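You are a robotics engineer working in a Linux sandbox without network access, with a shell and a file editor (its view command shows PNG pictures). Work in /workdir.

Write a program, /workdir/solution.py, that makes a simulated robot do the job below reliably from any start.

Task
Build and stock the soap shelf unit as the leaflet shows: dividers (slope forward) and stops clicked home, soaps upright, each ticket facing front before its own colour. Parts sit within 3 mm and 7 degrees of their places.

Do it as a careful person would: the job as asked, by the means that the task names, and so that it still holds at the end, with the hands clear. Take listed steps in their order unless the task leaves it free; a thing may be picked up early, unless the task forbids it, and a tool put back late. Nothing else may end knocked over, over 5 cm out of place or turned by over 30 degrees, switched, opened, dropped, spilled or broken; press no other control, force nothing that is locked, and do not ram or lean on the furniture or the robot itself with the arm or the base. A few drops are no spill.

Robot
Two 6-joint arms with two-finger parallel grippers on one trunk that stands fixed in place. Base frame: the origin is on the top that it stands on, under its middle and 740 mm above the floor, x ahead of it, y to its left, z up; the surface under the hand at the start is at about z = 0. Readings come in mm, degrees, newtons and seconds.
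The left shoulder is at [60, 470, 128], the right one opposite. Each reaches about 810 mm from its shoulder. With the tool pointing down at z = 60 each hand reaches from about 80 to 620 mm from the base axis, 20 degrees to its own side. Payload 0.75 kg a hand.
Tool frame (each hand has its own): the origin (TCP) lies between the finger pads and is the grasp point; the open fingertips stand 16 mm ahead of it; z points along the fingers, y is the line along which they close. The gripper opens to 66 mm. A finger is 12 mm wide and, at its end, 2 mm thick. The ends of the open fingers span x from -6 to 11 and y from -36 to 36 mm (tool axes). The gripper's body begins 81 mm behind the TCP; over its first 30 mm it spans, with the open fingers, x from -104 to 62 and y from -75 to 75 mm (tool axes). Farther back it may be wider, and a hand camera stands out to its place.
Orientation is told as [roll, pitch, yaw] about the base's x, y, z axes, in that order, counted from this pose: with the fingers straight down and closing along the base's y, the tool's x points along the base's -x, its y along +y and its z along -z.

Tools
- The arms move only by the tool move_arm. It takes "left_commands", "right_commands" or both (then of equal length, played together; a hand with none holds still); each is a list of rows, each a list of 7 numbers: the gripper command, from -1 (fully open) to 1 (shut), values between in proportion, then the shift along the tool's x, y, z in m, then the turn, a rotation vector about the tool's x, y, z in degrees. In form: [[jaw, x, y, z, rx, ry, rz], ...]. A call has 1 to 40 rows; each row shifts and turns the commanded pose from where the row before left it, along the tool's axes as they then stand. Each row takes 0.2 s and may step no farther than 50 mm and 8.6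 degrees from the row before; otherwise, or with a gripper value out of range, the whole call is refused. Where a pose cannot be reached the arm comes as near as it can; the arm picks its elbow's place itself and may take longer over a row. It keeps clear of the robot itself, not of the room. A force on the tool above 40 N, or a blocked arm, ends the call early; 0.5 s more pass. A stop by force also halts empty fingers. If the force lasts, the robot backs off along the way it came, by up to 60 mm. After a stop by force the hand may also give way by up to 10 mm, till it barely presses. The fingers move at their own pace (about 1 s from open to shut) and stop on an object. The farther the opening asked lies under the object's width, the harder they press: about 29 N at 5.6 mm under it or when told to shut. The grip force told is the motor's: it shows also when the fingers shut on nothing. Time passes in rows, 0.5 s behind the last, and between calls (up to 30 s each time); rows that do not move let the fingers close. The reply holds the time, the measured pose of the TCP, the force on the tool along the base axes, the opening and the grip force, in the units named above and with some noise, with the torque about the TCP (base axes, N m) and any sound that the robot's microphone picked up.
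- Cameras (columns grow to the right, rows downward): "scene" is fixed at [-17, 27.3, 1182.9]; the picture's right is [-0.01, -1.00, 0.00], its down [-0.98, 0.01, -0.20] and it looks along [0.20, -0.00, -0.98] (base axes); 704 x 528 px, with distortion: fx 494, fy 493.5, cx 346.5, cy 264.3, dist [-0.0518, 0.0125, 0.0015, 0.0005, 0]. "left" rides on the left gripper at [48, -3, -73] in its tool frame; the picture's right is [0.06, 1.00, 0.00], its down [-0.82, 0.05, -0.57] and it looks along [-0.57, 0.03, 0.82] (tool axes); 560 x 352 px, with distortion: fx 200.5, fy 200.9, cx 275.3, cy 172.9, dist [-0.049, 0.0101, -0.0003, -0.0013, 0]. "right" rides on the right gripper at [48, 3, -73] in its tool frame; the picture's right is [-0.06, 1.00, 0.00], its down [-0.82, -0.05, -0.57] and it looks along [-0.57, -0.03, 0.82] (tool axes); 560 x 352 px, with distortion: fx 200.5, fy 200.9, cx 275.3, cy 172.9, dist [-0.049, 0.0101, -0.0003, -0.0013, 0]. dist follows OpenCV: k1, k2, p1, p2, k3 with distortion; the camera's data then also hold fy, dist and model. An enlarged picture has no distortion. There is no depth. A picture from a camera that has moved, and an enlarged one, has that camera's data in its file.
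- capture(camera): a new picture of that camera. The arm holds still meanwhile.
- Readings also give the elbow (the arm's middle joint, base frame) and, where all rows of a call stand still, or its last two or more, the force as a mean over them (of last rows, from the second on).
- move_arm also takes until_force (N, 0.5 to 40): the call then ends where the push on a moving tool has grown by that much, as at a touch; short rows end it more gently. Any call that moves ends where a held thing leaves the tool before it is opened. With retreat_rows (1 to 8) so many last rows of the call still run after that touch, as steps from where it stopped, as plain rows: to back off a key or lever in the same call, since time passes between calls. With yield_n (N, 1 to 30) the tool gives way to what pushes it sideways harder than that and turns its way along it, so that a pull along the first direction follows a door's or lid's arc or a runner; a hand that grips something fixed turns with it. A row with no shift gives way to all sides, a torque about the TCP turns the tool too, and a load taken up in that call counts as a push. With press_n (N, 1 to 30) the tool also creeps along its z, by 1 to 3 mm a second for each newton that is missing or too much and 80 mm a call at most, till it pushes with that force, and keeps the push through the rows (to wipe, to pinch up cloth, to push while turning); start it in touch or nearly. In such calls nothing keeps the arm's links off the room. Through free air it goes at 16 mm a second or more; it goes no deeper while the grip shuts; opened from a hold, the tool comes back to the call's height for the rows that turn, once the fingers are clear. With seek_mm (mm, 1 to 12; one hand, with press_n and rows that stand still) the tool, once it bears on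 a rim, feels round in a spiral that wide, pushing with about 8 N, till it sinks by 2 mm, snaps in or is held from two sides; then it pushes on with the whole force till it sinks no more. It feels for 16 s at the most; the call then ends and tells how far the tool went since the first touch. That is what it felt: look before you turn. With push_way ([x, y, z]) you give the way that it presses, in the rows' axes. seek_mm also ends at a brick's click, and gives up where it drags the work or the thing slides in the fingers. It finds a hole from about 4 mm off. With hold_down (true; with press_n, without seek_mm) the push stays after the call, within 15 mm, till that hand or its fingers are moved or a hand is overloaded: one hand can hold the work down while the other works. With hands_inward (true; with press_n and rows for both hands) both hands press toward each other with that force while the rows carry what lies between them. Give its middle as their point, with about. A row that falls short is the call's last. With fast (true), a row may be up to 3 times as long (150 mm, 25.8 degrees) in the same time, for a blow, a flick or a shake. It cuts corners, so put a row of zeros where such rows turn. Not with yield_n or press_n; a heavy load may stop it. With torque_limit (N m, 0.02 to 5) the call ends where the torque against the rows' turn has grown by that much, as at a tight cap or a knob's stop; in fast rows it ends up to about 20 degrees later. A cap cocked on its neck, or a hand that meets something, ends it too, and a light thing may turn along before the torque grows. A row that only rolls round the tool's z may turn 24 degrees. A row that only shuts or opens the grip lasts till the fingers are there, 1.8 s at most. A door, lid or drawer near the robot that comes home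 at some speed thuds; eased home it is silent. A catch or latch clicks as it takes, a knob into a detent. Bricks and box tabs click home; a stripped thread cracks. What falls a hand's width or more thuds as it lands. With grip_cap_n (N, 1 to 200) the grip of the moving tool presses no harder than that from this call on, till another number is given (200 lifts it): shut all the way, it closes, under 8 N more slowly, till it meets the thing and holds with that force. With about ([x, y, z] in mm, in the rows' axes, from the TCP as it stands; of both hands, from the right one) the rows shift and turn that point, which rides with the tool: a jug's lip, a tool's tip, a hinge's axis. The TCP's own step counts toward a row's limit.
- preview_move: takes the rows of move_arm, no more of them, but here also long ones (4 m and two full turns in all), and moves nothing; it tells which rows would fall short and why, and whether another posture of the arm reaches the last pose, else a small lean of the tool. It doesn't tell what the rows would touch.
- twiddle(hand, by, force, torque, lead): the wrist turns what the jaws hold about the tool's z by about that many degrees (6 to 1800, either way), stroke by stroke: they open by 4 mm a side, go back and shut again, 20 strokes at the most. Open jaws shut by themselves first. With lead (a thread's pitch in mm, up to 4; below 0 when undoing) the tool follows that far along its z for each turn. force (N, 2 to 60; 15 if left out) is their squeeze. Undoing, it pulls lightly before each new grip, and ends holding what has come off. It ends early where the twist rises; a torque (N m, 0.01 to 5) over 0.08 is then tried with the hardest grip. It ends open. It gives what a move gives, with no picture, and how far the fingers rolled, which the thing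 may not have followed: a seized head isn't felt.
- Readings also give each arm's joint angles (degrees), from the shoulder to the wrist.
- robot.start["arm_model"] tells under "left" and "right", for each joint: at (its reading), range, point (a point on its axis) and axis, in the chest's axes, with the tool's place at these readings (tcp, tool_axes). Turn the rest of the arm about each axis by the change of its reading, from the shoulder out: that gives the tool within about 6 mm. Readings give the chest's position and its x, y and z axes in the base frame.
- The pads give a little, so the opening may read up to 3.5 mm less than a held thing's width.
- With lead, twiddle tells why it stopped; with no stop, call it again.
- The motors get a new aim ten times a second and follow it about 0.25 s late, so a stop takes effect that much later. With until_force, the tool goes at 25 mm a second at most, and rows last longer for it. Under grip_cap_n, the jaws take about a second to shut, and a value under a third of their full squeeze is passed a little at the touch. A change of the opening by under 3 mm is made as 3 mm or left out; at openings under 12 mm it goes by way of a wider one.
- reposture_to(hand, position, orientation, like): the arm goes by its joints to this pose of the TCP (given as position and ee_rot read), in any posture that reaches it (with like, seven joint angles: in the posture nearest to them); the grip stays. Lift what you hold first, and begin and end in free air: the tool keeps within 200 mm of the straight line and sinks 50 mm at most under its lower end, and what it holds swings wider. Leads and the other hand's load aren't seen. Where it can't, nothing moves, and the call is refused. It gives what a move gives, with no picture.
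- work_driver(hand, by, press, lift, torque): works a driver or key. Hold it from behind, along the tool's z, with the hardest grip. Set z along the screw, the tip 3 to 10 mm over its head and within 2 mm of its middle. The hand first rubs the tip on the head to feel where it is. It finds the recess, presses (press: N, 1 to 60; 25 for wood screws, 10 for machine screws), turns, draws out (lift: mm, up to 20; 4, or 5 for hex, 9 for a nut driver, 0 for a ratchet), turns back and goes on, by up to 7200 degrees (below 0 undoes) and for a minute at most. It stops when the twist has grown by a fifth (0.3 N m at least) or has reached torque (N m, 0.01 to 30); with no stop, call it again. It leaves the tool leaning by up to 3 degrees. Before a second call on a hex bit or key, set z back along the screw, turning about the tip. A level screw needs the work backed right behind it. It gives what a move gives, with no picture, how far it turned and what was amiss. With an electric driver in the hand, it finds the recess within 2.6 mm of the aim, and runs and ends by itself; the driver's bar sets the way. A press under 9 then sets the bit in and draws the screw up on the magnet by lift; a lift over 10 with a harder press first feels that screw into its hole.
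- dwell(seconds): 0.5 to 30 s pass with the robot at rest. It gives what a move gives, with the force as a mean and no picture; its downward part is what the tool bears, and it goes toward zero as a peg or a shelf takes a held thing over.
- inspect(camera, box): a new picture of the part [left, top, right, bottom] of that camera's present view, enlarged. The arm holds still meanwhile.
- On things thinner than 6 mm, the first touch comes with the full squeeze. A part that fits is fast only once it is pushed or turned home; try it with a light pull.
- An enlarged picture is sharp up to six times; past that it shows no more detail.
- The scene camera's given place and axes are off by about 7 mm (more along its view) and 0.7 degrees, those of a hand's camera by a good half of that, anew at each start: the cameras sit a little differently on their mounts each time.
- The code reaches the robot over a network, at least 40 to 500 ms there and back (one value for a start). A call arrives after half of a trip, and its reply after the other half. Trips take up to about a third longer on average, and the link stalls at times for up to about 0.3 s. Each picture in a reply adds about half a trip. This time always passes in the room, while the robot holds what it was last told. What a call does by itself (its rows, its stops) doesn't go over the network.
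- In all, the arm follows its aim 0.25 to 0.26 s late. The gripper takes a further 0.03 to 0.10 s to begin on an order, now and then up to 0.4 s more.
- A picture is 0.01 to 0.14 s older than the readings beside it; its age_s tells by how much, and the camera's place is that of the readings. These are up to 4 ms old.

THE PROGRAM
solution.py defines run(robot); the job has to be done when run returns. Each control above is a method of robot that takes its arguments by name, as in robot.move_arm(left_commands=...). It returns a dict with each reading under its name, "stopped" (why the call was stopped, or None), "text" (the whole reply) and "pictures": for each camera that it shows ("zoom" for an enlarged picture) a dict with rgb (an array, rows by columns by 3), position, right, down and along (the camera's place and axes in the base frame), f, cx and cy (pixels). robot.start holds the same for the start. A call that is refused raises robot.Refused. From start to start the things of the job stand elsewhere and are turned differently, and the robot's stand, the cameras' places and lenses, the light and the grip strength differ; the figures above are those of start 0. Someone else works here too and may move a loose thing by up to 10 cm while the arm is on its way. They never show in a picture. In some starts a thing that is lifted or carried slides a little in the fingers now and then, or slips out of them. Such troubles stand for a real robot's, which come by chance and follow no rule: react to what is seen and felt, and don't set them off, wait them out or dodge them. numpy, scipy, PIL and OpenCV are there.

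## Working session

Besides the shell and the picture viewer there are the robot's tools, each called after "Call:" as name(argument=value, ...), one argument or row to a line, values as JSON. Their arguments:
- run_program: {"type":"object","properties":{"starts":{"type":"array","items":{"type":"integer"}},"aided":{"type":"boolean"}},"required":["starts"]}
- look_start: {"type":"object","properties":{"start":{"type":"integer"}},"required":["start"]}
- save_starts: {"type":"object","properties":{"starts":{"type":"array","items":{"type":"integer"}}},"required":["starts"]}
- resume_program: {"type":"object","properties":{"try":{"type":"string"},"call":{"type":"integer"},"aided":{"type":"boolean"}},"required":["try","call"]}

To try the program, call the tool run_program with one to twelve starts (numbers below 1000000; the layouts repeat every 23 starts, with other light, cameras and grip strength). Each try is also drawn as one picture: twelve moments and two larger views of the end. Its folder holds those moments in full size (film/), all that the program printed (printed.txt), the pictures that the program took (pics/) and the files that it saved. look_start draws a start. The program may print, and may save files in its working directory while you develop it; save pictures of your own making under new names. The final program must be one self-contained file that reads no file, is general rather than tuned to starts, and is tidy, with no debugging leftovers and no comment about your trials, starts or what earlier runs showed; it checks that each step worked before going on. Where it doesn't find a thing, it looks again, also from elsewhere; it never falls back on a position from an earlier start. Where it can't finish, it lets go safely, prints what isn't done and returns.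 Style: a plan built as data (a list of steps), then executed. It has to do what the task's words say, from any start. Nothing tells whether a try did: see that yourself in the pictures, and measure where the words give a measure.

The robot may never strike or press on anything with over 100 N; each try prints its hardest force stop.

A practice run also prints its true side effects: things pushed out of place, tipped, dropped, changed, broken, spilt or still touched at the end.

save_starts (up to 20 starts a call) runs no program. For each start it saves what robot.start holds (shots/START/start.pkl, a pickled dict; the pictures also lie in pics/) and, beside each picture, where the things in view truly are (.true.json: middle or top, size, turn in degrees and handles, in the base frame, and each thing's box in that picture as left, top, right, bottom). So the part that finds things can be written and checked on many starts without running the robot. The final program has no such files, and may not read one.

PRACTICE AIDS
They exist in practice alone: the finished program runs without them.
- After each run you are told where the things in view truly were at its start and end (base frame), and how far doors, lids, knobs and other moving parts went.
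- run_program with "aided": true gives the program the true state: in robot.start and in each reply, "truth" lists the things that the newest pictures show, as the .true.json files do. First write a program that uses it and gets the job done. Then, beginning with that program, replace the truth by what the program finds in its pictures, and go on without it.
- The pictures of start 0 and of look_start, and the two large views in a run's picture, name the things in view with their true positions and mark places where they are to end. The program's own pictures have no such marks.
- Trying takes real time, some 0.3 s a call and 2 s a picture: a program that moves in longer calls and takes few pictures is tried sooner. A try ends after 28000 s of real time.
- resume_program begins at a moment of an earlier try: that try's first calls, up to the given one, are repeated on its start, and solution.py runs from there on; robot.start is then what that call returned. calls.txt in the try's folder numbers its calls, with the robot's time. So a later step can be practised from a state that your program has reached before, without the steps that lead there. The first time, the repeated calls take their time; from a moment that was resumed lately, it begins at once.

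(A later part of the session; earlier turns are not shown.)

View /workdir/m1.png

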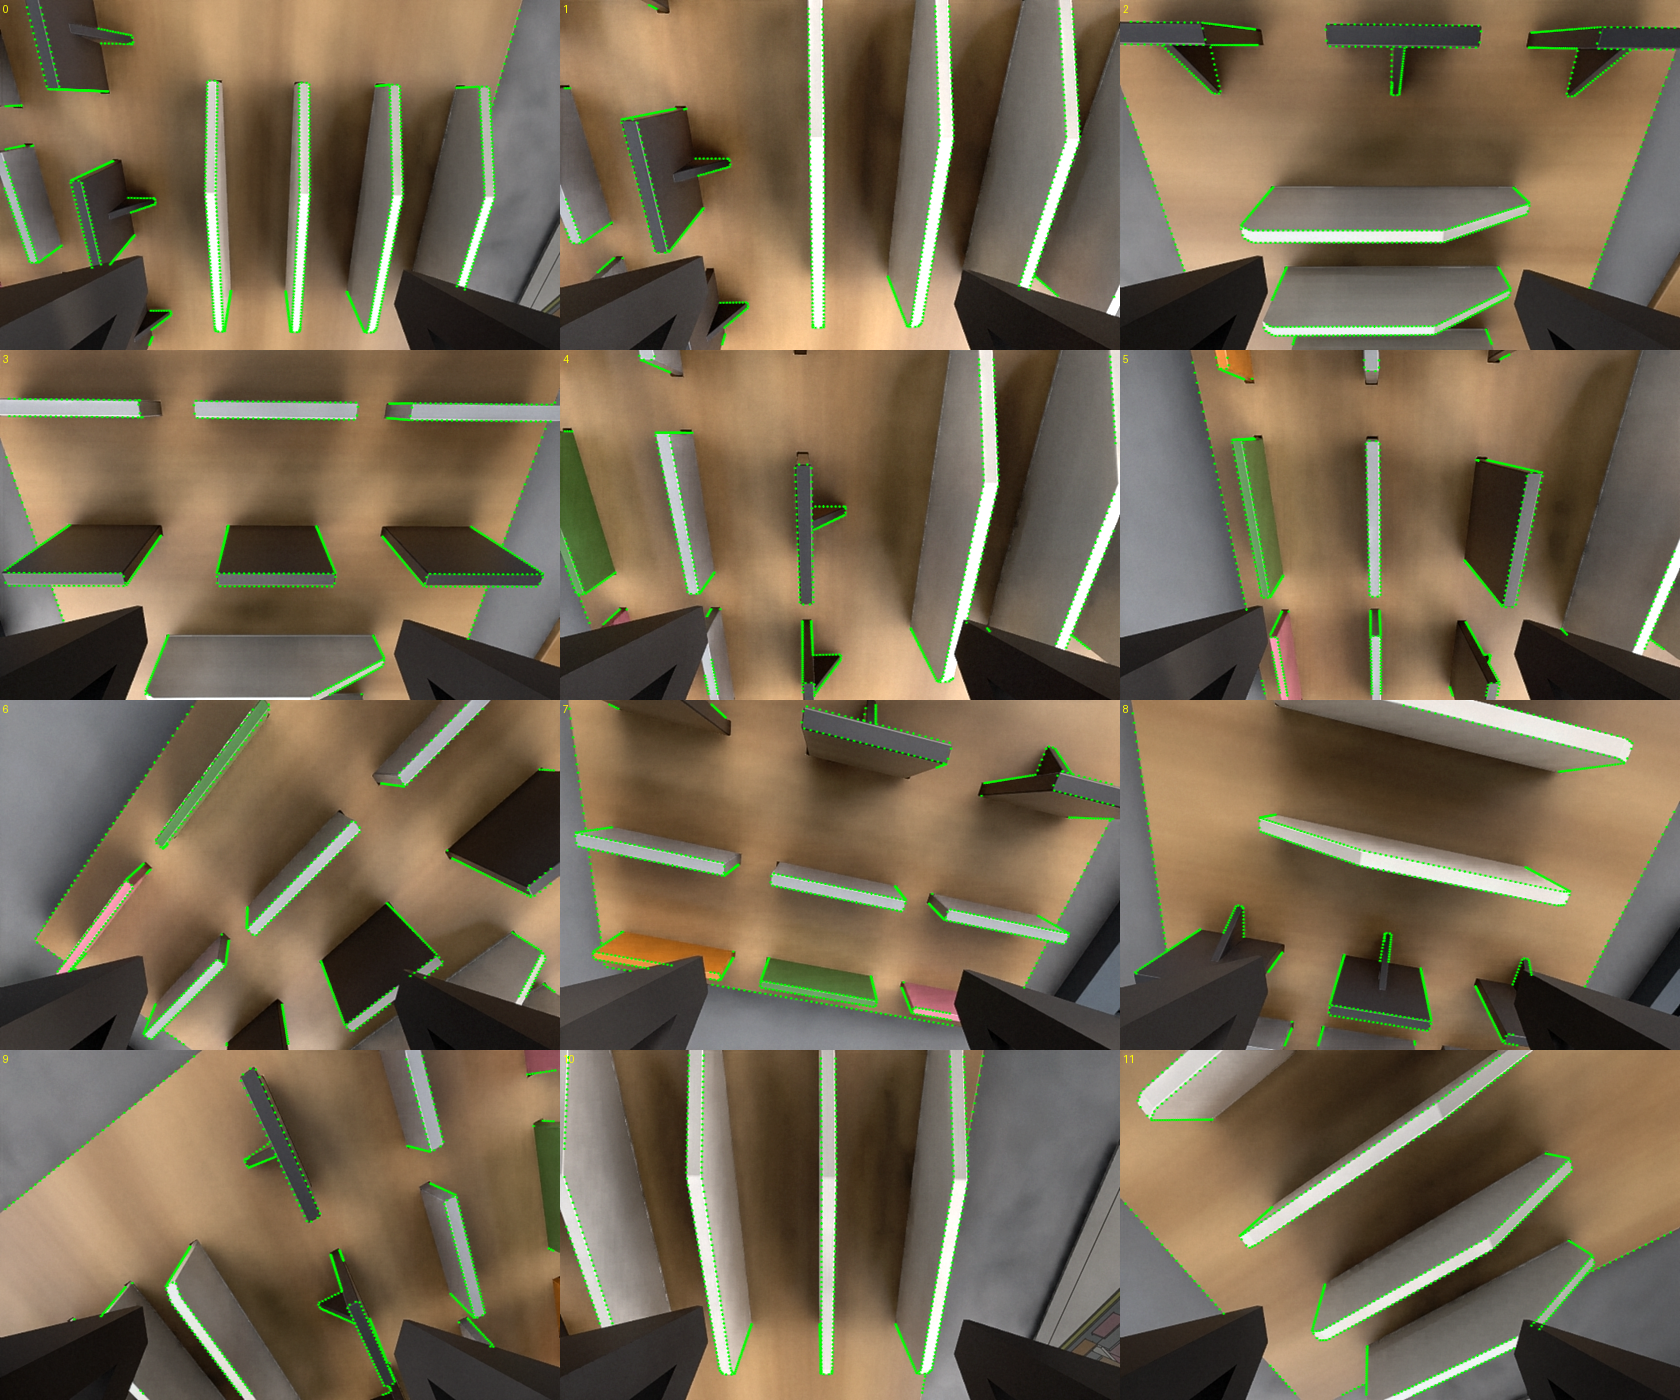

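```bash
cd /workdir; ls; ls src exp runs; wc -l src/*.py exp/*.py; cat src/a_geometry.py
```

```text
build.py
cal.pkl
coarse.pkl
dev.py
ed.py
exp
geofit.py
lib.py
m1.png
m2.png
mont.py
pics
runs
shots
solution.py
src
start0
exp:
basic.py
e2.py
e3.py
rec.py

runs:
002_start0
003_start0
004_start1
004_start8
005_start4

src:
a_geometry.py
b_picture.py
c_models.py
d_fitting.py
e_survey.py
  113 src/a_geometry.py
   91 src/b_picture.py
  147 src/c_models.py
  120 src/d_fitting.py
  130 src/e_survey.py
   50 exp/basic.py
   45 exp/e2.py
   35 exp/e3.py
   17 exp/rec.py
  748 total
import math
from dataclasses import dataclass, field

import cv2
import numpy as np
from scipy.optimize import least_squares
from scipy.spatial import ConvexHull
from scipy.spatial.transform import Rotation


# ---------------------------------------------------------------- geometry (mm, degrees)

def turn(axis, degrees):
    """Rotation matrix about the coordinate axis 0, 1 or 2."""
    c, s = math.cos(math.radians(degrees)), math.sin(math.radians(degrees))
    i, j = (axis + 1) % 3, (axis + 2) % 3
    m = np.eye(3)
    m[i, i], m[i, j], m[j, i], m[j, j] = c, -s, s, c
    return m


def frame(position=(0, 0, 0), rotation=None):
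    t = np.eye(4)
    t[:3, 3] = position
    if rotation is not None:
        t[:3, :3] = rotation
    return t


def flat(x, y, yaw=0.0, z=0.0):
    return frame((x, y, z), turn(2, yaw))


def inverse(t):
    return frame(-t[:3, :3].T @ t[:3, 3], t[:3, :3].T)


def apply(t, points):
    return np.asarray(points, float) @ t[:3, :3].T + t[:3, 3]


def twist(six):
    """Frame from a shift and a rotation vector."""
    return frame(six[:3], cv2.Rodrigues(np.radians(np.asarray(six[3:], float)))[0])


def untwist(t):
    return np.r_[t[:3, 3], Rotation.from_matrix(t[:3, :3]).as_rotvec(degrees=True)]


def shifted(t, offset):
    return frame(t[:3, 3] + offset, t[:3, :3])


def yaw_of(t):
    return math.degrees(math.atan2(t[1, 0], t[0, 0]))


def wrap(degrees, period=360.0):
    return (degrees + period / 2) % period - period / 2


def unit(v):
    return v / np.maximum(np.linalg.norm(v, axis=-1, keepdims=True), 1e-9)


def between(a, b, share):
    step = untwist(inverse(a) @ b)
    return a @ twist(step * share)


DOWN = np.diag([-1.0, 1.0, -1.0])


# ---------------------------------------------------------------- arm kinematics

UPPER_ARM = np.array([60.0, 0.0, 300.0])
FOREARM = 300.0
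HAND = 200.0
JOINT_AXES = (2, 1, 1, 2, 1, 2)
JOINT_LOW = np.array([-172.0, -100.0, 4.0, -172.0, -102.0, -172.0])
JOINT_HIGH = np.array([172.0, 68.0, 174.0, 172.0, 123.0, 172.0])


def chain(shoulder, q):
    """Tool frame, joint points and joint axes for the joint angles q."""
    links = (None, UPPER_ARM, (0, 0, FOREARM), None, (0, 0, HAND), None)
    rotation, point = np.eye(3), np.array(shoulder, float)
    points, axes = [], []
    for axis, angle, link in zip(JOINT_AXES, q, links):
        points.append(point)
        axes.append(rotation[:, axis])
        rotation = rotation @ turn(axis, angle)
        if link is not None:
            point = point + rotation @ link
    return frame(point, rotation), np.array(points), np.array(axes)


def joints_for(shoulder, tool):
    """Joint angles (elbow up, wrist unflipped) of a tool frame, or None out of reach."""
    wrist = tool[:3, 3] - HAND * tool[:3, 2] - shoulder
    upper, span = np.linalg.norm(UPPER_ARM), np.linalg.norm(wrist)
    bend = (span ** 2 - upper ** 2 - FOREARM ** 2) / (2 * upper * FOREARM)
    if abs(bend) > 1:
        return None
    bend = math.acos(bend)
    crook = math.atan2(UPPER_ARM[0], UPPER_ARM[2])
    lean = math.atan2(math.hypot(wrist[0], wrist[1]), wrist[2])
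    lean -= math.atan2(FOREARM * math.sin(bend), upper + FOREARM * math.cos(bend))
    q = np.degrees([math.atan2(wrist[1], wrist[0]), lean - crook, bend + crook])
    m = (turn(2, q[0]) @ turn(1, q[1] + q[2])).T @ tool[:3, :3]
    hand = (math.atan2(m[1, 2], m[0, 2]), math.acos(np.clip(m[2, 2], -1, 1)), math.atan2(m[2, 1], -m[2, 0]))
    return np.r_[q, np.degrees(hand)]
```

```bash
cd /workdir; cat src/b_picture.py src/c_models.py
```

```text
# ---------------------------------------------------------------- pictures

class Picture:
    """A picture with its lens and its camera's frame as read."""

    def __init__(self, data):
        self.rgb = np.ascontiguousarray(data["rgb"], dtype=np.uint8)
        axes = np.array([data["right"], data["down"], data["along"]], float).T
        self.pose = frame(data["position"], Rotation.from_matrix(axes).as_matrix())
        self.focal = np.array([data["f"], data.get("fy", data["f"])], float)
        self.centre = np.array([data["cx"], data["cy"]], float)
        self.lens = np.array(data.get("dist", np.zeros(5)), float)
        self.size = np.array(self.rgb.shape[1::-1])
        self.tones = tones_of(self.rgb)

    def project(self, points):
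        """Pixels of points given in the camera's frame."""
        depth = np.maximum(points[..., 2], 1e-3)
        x, y = np.clip(points[..., 0] / depth, -3, 3), np.clip(points[..., 1] / depth, -3, 3)
        k1, k2, p1, p2, k3 = self.lens
        r = x * x + y * y
        swell = 1 + r * (k1 + r * (k2 + r * k3))
        bent = (x * swell + 2 * p1 * x * y + p2 * (r + 2 * x * x), y * swell + 2 * p2 * x * y + p1 * (r + 2 * y * y))
        return np.stack(bent, -1) * self.focal + self.centre

    def rays(self, pixels):
        """Directions, in the camera's frame, of pixels."""
        pixels = np.asarray(pixels, float)
        rays = np.concatenate([(pixels - self.centre) / self.focal, np.ones(pixels.shape[:-1] + (1,))], -1)
        for _ in range(8 if self.lens.any() else 0):
            rays[..., :2] += (pixels - self.project(rays)) / self.focal
        return rays

    def holds(self, pixels, margin=2.0):
        return np.all((pixels >= margin) & (pixels <= self.size - 1 - margin), -1)

    def sample(self, pixels, image=None):
        """Values of an image (the tones by default) at pixels of any array shape."""
        image = self.tones if image is None else image
        spots = np.asarray(pixels, np.float32).reshape(-1, 2)
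        padded = np.zeros((-(-len(spots) // 512) * 512 or 512, 2), np.float32)
        padded[:len(spots)] = spots
        found = cv2.remap(image, padded.reshape(-1, 512, 2), None, cv2.INTER_LINEAR, borderMode=cv2.BORDER_REPLICATE)
        return found.reshape((-1,) + image.shape[2:])[:len(spots)].reshape(np.shape(pixels)[:-1] + image.shape[2:])


def tones_of(rgb):
    """Brightness and two colour channels: warm and green."""
    r, g, b = np.moveaxis(rgb.astype(np.float32) + 4, -1, 0)
    return np.dstack([(r + g + b) / 3, r - b, g - (r + b) / 2])


@dataclass
class Grid:
    """A level grid of cells in some frame: rows run along x, columns along y."""
    low: tuple
    high: tuple
    step: float

    def points(self, z):
        x, y = (np.arange(a, b + 1e-6, self.step) for a, b in zip(self.low, self.high))
        x, y = np.meshgrid(x, y, indexing="ij")
        return np.dstack([x, y, np.full_like(x, z)])

    def place(self, row, column):
        return self.low[0] + row * self.step, self.low[1] + column * self.step


def from_above(picture, camera, grid, z, image=None):
    """The picture laid on a level plane, and the cells that it covers."""
    points = apply(inverse(camera), grid.points(z))
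    pixels = picture.project(points)
    return picture.sample(pixels, image), picture.holds(pixels) & (points[..., 2] > 10)


def best_match(image, grid, pattern, yaws, reach, within=np.inf):
    """Score and level frame at which a pattern (a function of x, y) agrees best with a laid-out image."""
    half = int(reach / grid.step)
    offsets = np.arange(-half, half + 1) * grid.step
    x, y = np.meshgrid(offsets, offsets, indexing="ij")
    padded = cv2.copyMakeBorder(image.astype(np.float32), half, half, half, half, cv2.BORDER_CONSTANT, value=0)
    outside = np.linalg.norm(grid.points(0.0), axis=-1) > within
    best = (-np.inf, None)
    for yaw in yaws:
        c, s = math.cos(math.radians(yaw)), math.sin(math.radians(yaw))
        scores = cv2.matchTemplate(padded, pattern(c * x + s * y, c * y - s * x).astype(np.float32), cv2.TM_CCORR)
        scores[outside] = -np.inf
        row, column = np.unravel_index(np.argmax(scores), scores.shape)
        if scores[row, column] > best[0]:
            best = (float(scores[row, column]), flat(*grid.place(row, column), yaw))
    return best
# ---------------------------------------------------------------- shapes of the things

# Rough tones (log brightness against the table, warm, green) of each material's top and side.
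TONES = {
    "table": ((0.0, -0.1, 0.0), (0.0, -0.1, 0.0)),
    "base": ((0.0, -0.15, 0.0), (-0.9, 0.1, 0.2)),
    "slot": ((-1.5, -0.1, 0.0), (-1.5, -0.1, 0.0)),
    "wood": ((0.15, 0.65, 0.0), (-0.5, 0.7, 0.0)),
    "white": ((0.75, 0.0, 0.0), (0.0, 0.15, 0.0)),
    "grey": ((0.5, -0.1, 0.0), (-0.25, 0.1, 0.0)),
    "dark": ((-0.35, -0.1, 0.0), (-1.0, 0.1, 0.0)),
    "green": ((0.2, 0.1, 0.55), (-0.6, 0.15, 0.8)),
    "pink": ((0.5, 0.35, -0.4), (-0.25, 0.45, -0.55)),
    "orange": ((0.4, 1.05, 0.0), (-0.35, 1.4, -0.05)),
    "black": ((-1.3, 0.0, 0.0), (-1.3, 0.0, 0.0)),
    "finger": ((-2.0, 0.0, 0.0), (-2.0, 0.0, 0.0)),
}
TONE_TABLE = np.array([math.exp(light) * np.array([1, warm, green])
                       for pair in TONES.values() for light, warm, green in pair], np.float32)
TONE_INDEX = {name: 2 * i for i, name in enumerate(TONES)}
COLOURS = ("green", "pink", "orange")
CHAMFER = 1.2


class Solid:
    """A convex body with its faces, and points along its edges."""

    def __init__(self, corners, material, slots=(), spacing=1.5, edges=True):
        self.corners = np.array(corners, float)
        self.slots = np.array(slots, float).reshape(-1, 4)
        self.planes = np.unique(np.round(ConvexHull(self.corners).equations, 6) + 0.0, axis=0)
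        self.tones = TONE_INDEX[material] + (self.planes[:, 2] < 0.5)
        on = np.abs(self.corners @ self.planes[:, :3].T + self.planes[:, 3]) < 1e-2
        count = len(self.corners) if edges else 0
        lines = [(self.corners[i], self.corners[j]) for i in range(count) for j in range(i) if (on[i] & on[j]).sum() > 1]
        top = self.corners[:, 2].max()
        for x, y, half_x, half_y in self.slots:
            for wider in (0, CHAMFER):
                rim = [np.array([x + i * (half_x + wider), y + j * (half_y + wider), top - CHAMFER + wider])
                       for i, j in ((1, 1), (1, -1), (-1, -1), (-1, 1))]
                lines += [(rim[i], rim[i - 1]) for i in range(4)]
        points, ways, numbers = [np.zeros((0, 3))], [np.zeros((0, 3))], [np.zeros(0, int)]
        for number, (a, b) in enumerate(lines):
            count = max(2, int(np.linalg.norm(b - a) / spacing))
            points.append(a + (b - a) * ((np.arange(count) + 0.5) / count)[:, None])
            ways.append(np.tile(unit(b - a), (count, 1)))
            numbers.append(np.full(count, number))
        self.points, self.ways, self.lines = (np.concatenate(part) for part in (points, ways, numbers))

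    def depth(self, points):
        """Distance of points from the body, at the least; below zero inside."""
        return (points @ self.planes[:, :3].T + self.planes[:, 3]).max(-1)

    def hit(self, origin, rays):
        """Ray lengths to the surface (inf on a miss) and the tones found there."""
        slope = rays @ self.planes[:, :3].T
        slope[np.abs(slope) < 1e-9] = 1e-9
        length = -(self.planes[:, :3] @ origin + self.planes[:, 3]) / slope
        entry = np.where(slope < 0, length, -np.inf)
        face, near = entry.argmax(1), entry.max(1)
        near = np.where((near < np.where(slope > 0, length, np.inf).min(1)) & (near > 0), near, np.inf)
        tones = self.tones[face]
        if len(self.slots):
            deeper = near + CHAMFER / np.maximum(-rays[:, 2], 1e-3)
            entered = self.in_slot(origin + rays * np.minimum(near, 1e6)[:, None], CHAMFER)
            sunk = entered & self.in_slot(origin + rays * np.minimum(deeper, 1e6)[:, None], 0)
            near, tones = np.where(entered, deeper, near), np.where(sunk, TONE_INDEX["slot"], tones)
        return near, tones

    def in_slot(self, points, wider):
        return np.all(np.abs(points[:, None, :2] - self.slots[:, :2]) < self.slots[:, 2:] + wider, -1).any(1)


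def block(xs, ys, zs, material, **options):
    return Solid([(x, y, z) for x in xs for y in ys for z in zs], material, **options)


@dataclass(frozen=True)
class Shape:
    """A part's body. Its frame lies in the middle of its foot: x across its faces, z up."""
    kind: str
    solids: tuple
    thickness: float
    length: float
    height: float


def plate_shape(kind, material, thickness, length, height, *extras):
    body = block((-thickness / 2, thickness / 2), (-length / 2, length / 2), (0, height), material)
    return Shape(kind, (body,) + extras, thickness, length, height)


DIVIDER_OUTLINE = ((-50, 0), (50, 0), (50, 32), (14, 58), (-46, 58), (-50, 54))
DIVIDER = Shape("divider", (Solid([(x, y, z) for x in (-2, 2) for y, z in DIVIDER_OUTLINE], "white"),), 4, 100, 58)
FRONT_STOP = plate_shape("front stop", "grey", 4, 48, 34)
RIB = Solid([(x, y, z) for y in (-1.5, 1.5) for x, z in ((2, 11), (16, 11), (2, 34))], "dark")
BACK_STOP = plate_shape("back stop", "dark", 4, 36, 60, RIB)
TICKETS = {colour: plate_shape("ticket", colour, 3, 48, 34) for colour in COLOURS}
SOAPS = {colour: plate_shape("soap", colour, 27, 54, 84) for colour in COLOURS}

TABLE = block((-3000, 3000), (-3000, 3000), (-50, 0), "table", edges=False)

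# The base's frame lies on the table under its middle, x toward its back, y to the left.
DECK = 16.0
SLOT_FLOOR = 6.0
LANES = (64.0, 0.0, -64.0)
DIVIDER_YS = (96.0, 32.0, -32.0, -96.0)
DIVIDER_X, BACK_STOP_X, FRONT_STOP_X, TICKET_X = 9.1, 33.2, -28.0, -57.1
RIM = 0.3
BASE_SLOTS = [(DIVIDER_X, y, 50 + RIM, 2 + RIM) for y in DIVIDER_YS] + [
    (x, y, shape.thickness / 2 + RIM, shape.length / 2 + RIM) for y in LANES
    for x, shape in ((BACK_STOP_X, BACK_STOP), (FRONT_STOP_X, FRONT_STOP), (TICKET_X, TICKETS["green"]))]
BASE = block((-72, 72), (-112, 112), (0, DECK), "base", slots=BASE_SLOTS)

# The rack's frame lies on the table under its middle ticket, x toward the dividers.
RACK = block((-16, 256), (-96, 96), (0, DECK), "wood", spacing=2.5)
RACK_DIVIDER_XS = (130.0, 166.0, 202.0, 238.0)
RACK_FRONT_STOP_X, RACK_BACK_STOP_X = 40.0, 80.0

# One finger in the tool's frame, with the grip shut.
FINGER = (Solid([(x, y, 16) for x in (-6, 6) for y in (0, 2)] + [(x, y, -28) for x in (-12, 16) for y in (0, 33)],
                "finger", edges=False),
          Solid([(x, y, z) for x in (-18, 20) for y in (0, 44) for z in (-22, -81)], "finger", edges=False))


def fingers(opening):
    """Both fingers as (solid, frame in the tool)."""
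    sides = frame((0, opening / 2, 0)), frame((0, -opening / 2, 0), np.diag([1.0, -1.0, 1.0]))
    return [(solid, side) for side in sides for solid in FINGER]


def placed(shape, pose):
    return [(solid, pose) for solid in shape.solids]


def moved(t, bodies):
    return [(solid, t @ pose) for solid, pose in bodies]


def cast(rays, bodies):
    """Lengths and tones of what the camera's rays meet first among bodies in the camera's frame."""
    nearest, tones = np.full(len(rays), np.inf), np.zeros(len(rays), int)
    for solid, pose in bodies:
        length, tone = solid.hit(-pose[:3, 3] @ pose[:3, :3], rays @ pose[:3, :3])
        closer = length < nearest
        nearest[closer], tones[closer] = length[closer], tone[closer]
    return nearest, tones
```

```bash
cd /workdir; cat src/d_fitting.py src/e_survey.py
```

```text
# ---------------------------------------------------------------- fitting shapes to a picture

@dataclass
class Edges:
    """Points on a model's edges that a picture should show; a contrast of zero means either way."""
    points: np.ndarray
    ways: np.ndarray
    lines: np.ndarray
    contrast: np.ndarray


@dataclass
class Fit:
    """A model's frame in the camera, what the picture tells of it, and how much of it was seen."""
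    pose: np.ndarray
    information: np.ndarray
    seen: int
    share: float


def normals_of(picture, pose, points, ways):
    pixels = picture.project(apply(pose, points))
    along = unit(picture.project(apply(pose, points + 0.2 * ways)) - pixels)
    return pixels, np.stack([-along[:, 1], along[:, 0]], 1)


def visible_edges(picture, pose, model, scenery, screens):
    """The model's edge points in view. Scenery (model's frame) and screens (camera's) only hide."""
    points = np.concatenate([apply(t, solid.points) for solid, t in model])
    ways = np.concatenate([solid.ways @ t[:3, :3].T for solid, t in model])
    lines = np.concatenate([solid.lines + 200 * i for i, (solid, _) in enumerate(model)])
    seen = apply(pose, points)
    pixels, normals = normals_of(picture, pose, points, ways)
    keep = (seen[:, 2] > 20) & picture.holds(pixels, 4) & (np.abs(np.sum(unit(seen) * (ways @ pose[:3, :3].T), 1)) < 0.97)
    points, ways, lines, seen, pixels, normals = (a[keep] for a in (points, ways, lines, seen, pixels, normals))
    bodies = moved(pose, model + scenery) + screens
    distance = np.linalg.norm(seen, axis=1)
    keep = cast(unit(seen), bodies)[0] > distance - 0.3
    points, ways, lines, seen, pixels, normals = (a[keep] for a in (points, ways, lines, seen, pixels, normals))
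    side = normals * (0.25 * picture.focal[0] / seen[:, 2])[:, None]
    ahead, behind = (cast(unit(picture.rays(pixels + s)), bodies)[1] for s in (side, -side))
    contrast = (TONE_TABLE[ahead] - TONE_TABLE[behind]) / (TONE_TABLE[ahead, :1] + TONE_TABLE[behind, :1]) * (2, 3, 3)
    contrast = unit(contrast) * (np.linalg.norm(contrast, axis=1) > 0.3)[:, None]
    keep = (ahead != behind) & (np.maximum(ahead, behind) < TONE_INDEX["finger"])
    return Edges(points[keep], ways[keep], lines[keep], contrast[keep])


def edge_responses(picture, pose, edges, reach):
    """For each point, how well the picture shows its edge at offsets along its normal."""
    pixels, normals = normals_of(picture, pose, edges.points, edges.ways)
    offsets = np.arange(-math.ceil(reach) - 1.5, math.ceil(reach) + 1.6, 0.5)
    spots = pixels[:, None] + normals[:, None] * offsets[:, None]
    along = np.stack([normals[:, 1], -normals[:, 0]], 1)[:, None]
    profile = sum(picture.sample(spots + k * along) for k in (-1, 0, 1)) / 3
    profile = profile / profile[..., :1].mean(1, keepdims=True)
    rise = (profile[:, 5:-1] + profile[:, 6:] + profile[:, 4:-2] - profile[:, :-6] - profile[:, 1:-5] - profile[:, 2:-4]) / 3
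    rise = np.where(edges.contrast.any(1)[:, None], np.einsum("noc,nc->no", rise, edges.contrast),
                    np.linalg.norm(rise, axis=2))
    return pixels, normals, offsets[3:-3], rise * picture.holds(spots[:, 3:-3], 1.5)


def edge_peaks(offsets, rise, reach):
    """Offset and strength of the best edge on each normal; near ones count for more."""
    peak = (rise[:, 1:-1] >= rise[:, :-2]) & (rise[:, 1:-1] > rise[:, 2:])
    worth = np.sqrt(np.clip(rise[:, 1:-1], 0, 0.6)) * peak * np.exp(-0.5 * (offsets[1:-1] / reach) ** 2)
    best, row = worth.argmax(1), np.arange(len(rise))
    before, at, after = rise[row, best], rise[row, best + 1], rise[row, best + 2]
    fine = 0.25 * (before - after) / np.minimum(before - 2 * at + after, -1e-6)
    return offsets[best + 1] + np.clip(fine, -0.25, 0.25), np.where(worth[row, best] > 0, at, 0.0)


def edge_slopes(picture, pose, points, normals):
    """Pixels that each point moves along its normal per mm and degree of the model."""
    seen = apply(pose, points)
    pixels = picture.project(seen)
    slope = np.stack([np.sum((picture.project(seen + 0.01 * pose[:3, i]) - pixels) * normals, 1) for i in range(3)], 1) * 100
    return np.hstack([slope, np.radians(np.cross(points, slope))])


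def fit_edges(picture, guess, doubt, model, scenery=(), screens=(), reaches=(8, 5, 3, 2, 1.5), start=None):
    """Fit a model's frame in the camera to the picture; doubt is the covariance of the guess."""
    pose, prior = guess if start is None else start, np.linalg.inv(doubt)
    information, good = np.zeros((6, 6)), np.zeros(0, bool)
    for round_, reach in enumerate(reaches):
        if round_ % 2 == 0:
            edges = visible_edges(picture, pose, model, list(scenery), list(screens))
        if len(edges.points) < 6:
            return Fit(guess, np.zeros((6, 6)), 0, 0.0)
        pixels, normals, offsets, rise = edge_responses(picture, pose, edges, reach)
        found, strength = edge_peaks(offsets, rise, reach)
        slopes = edge_slopes(picture, pose, edges.points, normals)
        # The points of one edge err together, so a long edge counts for less than its length.
        crowd = np.bincount(edges.lines)[edges.lines]
        blur = 0.25 + 0.1 * picture.focal[0] / apply(pose, edges.points)[:, 2]
        trust = np.clip((strength - 0.04) / 0.2, 0, 1) / blur ** 2 / (1 + crowd / 4)
        off, step = untwist(inverse(guess) @ pose), np.zeros(6)
        for scale in (reach, reach, reach / 1.5, reach / 2, reach / 2):
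            miss = found - slopes @ step
            weight = trust / (1 + (miss / (scale * np.maximum(blur / 0.5, 1))) ** 2) ** 2
            information = slopes.T @ (slopes * weight[:, None])
            step = np.linalg.solve(information + prior, slopes.T @ (weight * found) - prior @ off)
        pose = pose @ twist(step)
        good = (np.abs(found - slopes @ step) < 2.5 * blur) & (strength > 0.08)
    return Fit(pose, information, int(good.sum()), float(good.mean()))


def spread(shift, angle):
    """Covariance of a frame from the spreads of its three shifts and three turns."""
    return np.diag(np.r_[np.broadcast_to(shift, 3), np.broadcast_to(angle, 3)].astype(float) ** 2)


def adjoint(t):
    """Matrix that carries a small motion (mm, degrees) of frame t into the frame that t is given in."""
    r = t[:3, :3]
    return np.block([[r, np.radians(np.cross(t[:3, 3], r.T).T)], [np.zeros((3, 3)), r]])


def carried(doubt, t):
    a = adjoint(t)
    return a @ doubt @ a.T
# ---------------------------------------------------------------- calibration of arms and cameras

SIDES = ("left", "right")


def tool_reading(reply, side):
    rotation = Rotation.from_euler("xyz", reply[side + "_ee_rot"], degrees=True).as_matrix()
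    return frame(reply[side + "_position"], rotation @ DOWN)


def gravity_torques(shoulder, q):
    """Rough load on each joint from the arm's own weight, in N m."""
    tool, points, axes = chain(shoulder, q)
    masses = ((1, (points[1] + points[2]) / 2, 0.8), (2, 0.6 * points[2] + 0.4 * points[3], 0.8),
              (5, points[4] + 70 * tool[:3, 2], 1.0))
    torques = np.zeros(6)
    for last, centre, kilograms in masses:
        lever = (centre - points) / 1000
        torques[:last + 1] += (9.81 * kilograms * (axes[:, 1] * lever[:, 0] - axes[:, 0] * lever[:, 1]))[:last + 1]
    return torques


class Survey:
    """Joint offsets, camera mounts and fixture frames, estimated together from all fits so far."""

    ARM_SPREAD = [1.5, 1.5, 1.5, 4, 3, 3] + [1e-3, 0.1, 0.15, 0.3, 0.3, 1e-3] + [3, 3, 4, 0.4, 0.4, 0.4]
    UNMODELLED = spread(0.3, 0.1)

    def __init__(self, start):
        chest = np.array(start["chest position"], float)
        self.shoulders = {side: chest + start["arm_model"][side]["point"][1] for side in SIDES}
        self.mounts = {side: inverse(tool_reading(start, side)) @ Picture(start["pictures"][side]).pose for side in SIDES}
        self.first = {"left": 0, "right": 18, "scene": 36}
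        self.spreads = np.array(2 * self.ARM_SPREAD + [6, 6, 9, 0.6, 0.6, 0.6])
        self.values = np.zeros(len(self.spreads))
        self.doubt = np.diag(self.spreads ** 2)
        self.fixtures = {}
        self.sightings = []

    def set_fixture(self, name, pose, shift=25.0, angle=4.0):
        """Begin a new estimate of where a fixture stands."""
        self.fixtures[name] = (len(self.values), flat(pose[0, 3], pose[1, 3], yaw_of(pose)))
        self.spreads = np.r_[self.spreads, shift, shift, angle]
        self.values = np.r_[self.values, 0, 0, 0]
        self.solve()

    def standing(self, fixture):
        first, origin = fixture
        return origin @ flat(*self.values[first:first + 3])

    def fixture(self, name):
        return self.standing(self.fixtures[name])

    def true_joints(self, side, q):
        own = self.values[self.first[side]:]
        return q + own[:6] + own[6:12] * gravity_torques(self.shoulders[side], q)

    def tool(self, side, q):
        """Where the tool truly is when the joints read q."""
        return chain(self.shoulders[side], self.true_joints(side, q))[0]

    def joints(self, side, tool):
        """The joint readings at which the tool truly is at this frame, or None."""
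        true = joints_for(self.shoulders[side], tool)
        return None if true is None else 2 * true - self.true_joints(side, true)

    def mount(self, side):
        first = self.first[side]
        return self.mounts[side] @ twist(self.values[first + 12:first + 18])

    def stance(self, camera, picture):
        """What the readings say of a picture's camera: its frame, or its arm's joints and their loads."""
        if camera == "scene":
            return picture.pose
        q = joints_for(self.shoulders[camera], picture.pose @ inverse(self.mounts[camera]))
        return q, gravity_torques(self.shoulders[camera], q)

    def viewpoint(self, camera, stance):
        """A camera's true frame, and how each estimated value moves it."""
        first, slopes = self.first[camera], np.zeros((6, len(self.values)))
        if camera == "scene":
            pose = stance @ twist(self.values[first:first + 6])
            slopes[:, first:first + 6] = adjoint(pose)
            return pose, slopes
        q, load = stance
        own = self.values[first:]
        tool, points, axes = chain(self.shoulders[camera], q + own[:6] + own[6:12] * load)
        pose = tool @ self.mount(camera)
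        screws = np.vstack([np.radians(np.cross(points, axes)).T, axes.T])
        slopes[:, first:first + 18] = np.hstack([screws, screws * load, adjoint(pose)])
        return pose, slopes

    def camera(self, camera, picture):
        return self.viewpoint(camera, self.stance(camera, picture))[0]

    def expected(self, camera, stance, fixture):
        """A fixture's frame (with none, the tool's) in the camera, and its slopes."""
        if fixture is None:
            first, slopes = self.first[camera], np.zeros((6, len(self.values)))
            slopes[:, first + 12:first + 18] = -adjoint(self.mount(camera))
            return inverse(self.mount(camera)), slopes
        pose, slopes = self.viewpoint(camera, stance)
        standing = self.standing(fixture)
        slopes = -adjoint(inverse(standing)) @ slopes
        slopes[[0, 1, 5], fixture[0] + np.arange(3)] = 1
        return inverse(pose) @ standing, slopes

    def predict(self, camera, picture, name):
        """The frame in the camera at which to look for a fixture (or the fingers), and its doubt."""
        pose, slopes = self.expected(camera, self.stance(camera, picture), self.fixtures.get(name))
        return pose, slopes @ self.doubt @ slopes.T + self.UNMODELLED

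    def add(self, camera, picture, name, fit):
        floor = self.UNMODELLED if name in self.fixtures else spread(0.15, 0.2)
        weight = np.linalg.solve(np.eye(6) + fit.information @ floor / 2, fit.information / 2)
        self.sightings.append((camera, self.stance(camera, picture), self.fixtures.get(name), inverse(fit.pose), weight))

    def solve(self, rounds=2):
        for round_ in range(rounds):
            matrix = np.diag(self.spreads ** -2.0)
            pull = -matrix @ self.values
            for camera, stance, fixture, seen, weight in self.sightings:
                pose, slopes = self.expected(camera, stance, fixture)
                miss = untwist(seen @ pose)
                if round_ >= rounds / 2:
                    weight = weight / (1 + miss @ weight @ miss / 30)
                matrix += slopes.T @ weight @ slopes
                pull -= slopes.T @ weight @ miss
            self.doubt = np.linalg.inv(matrix)
            self.values = self.values + self.doubt @ pull
```

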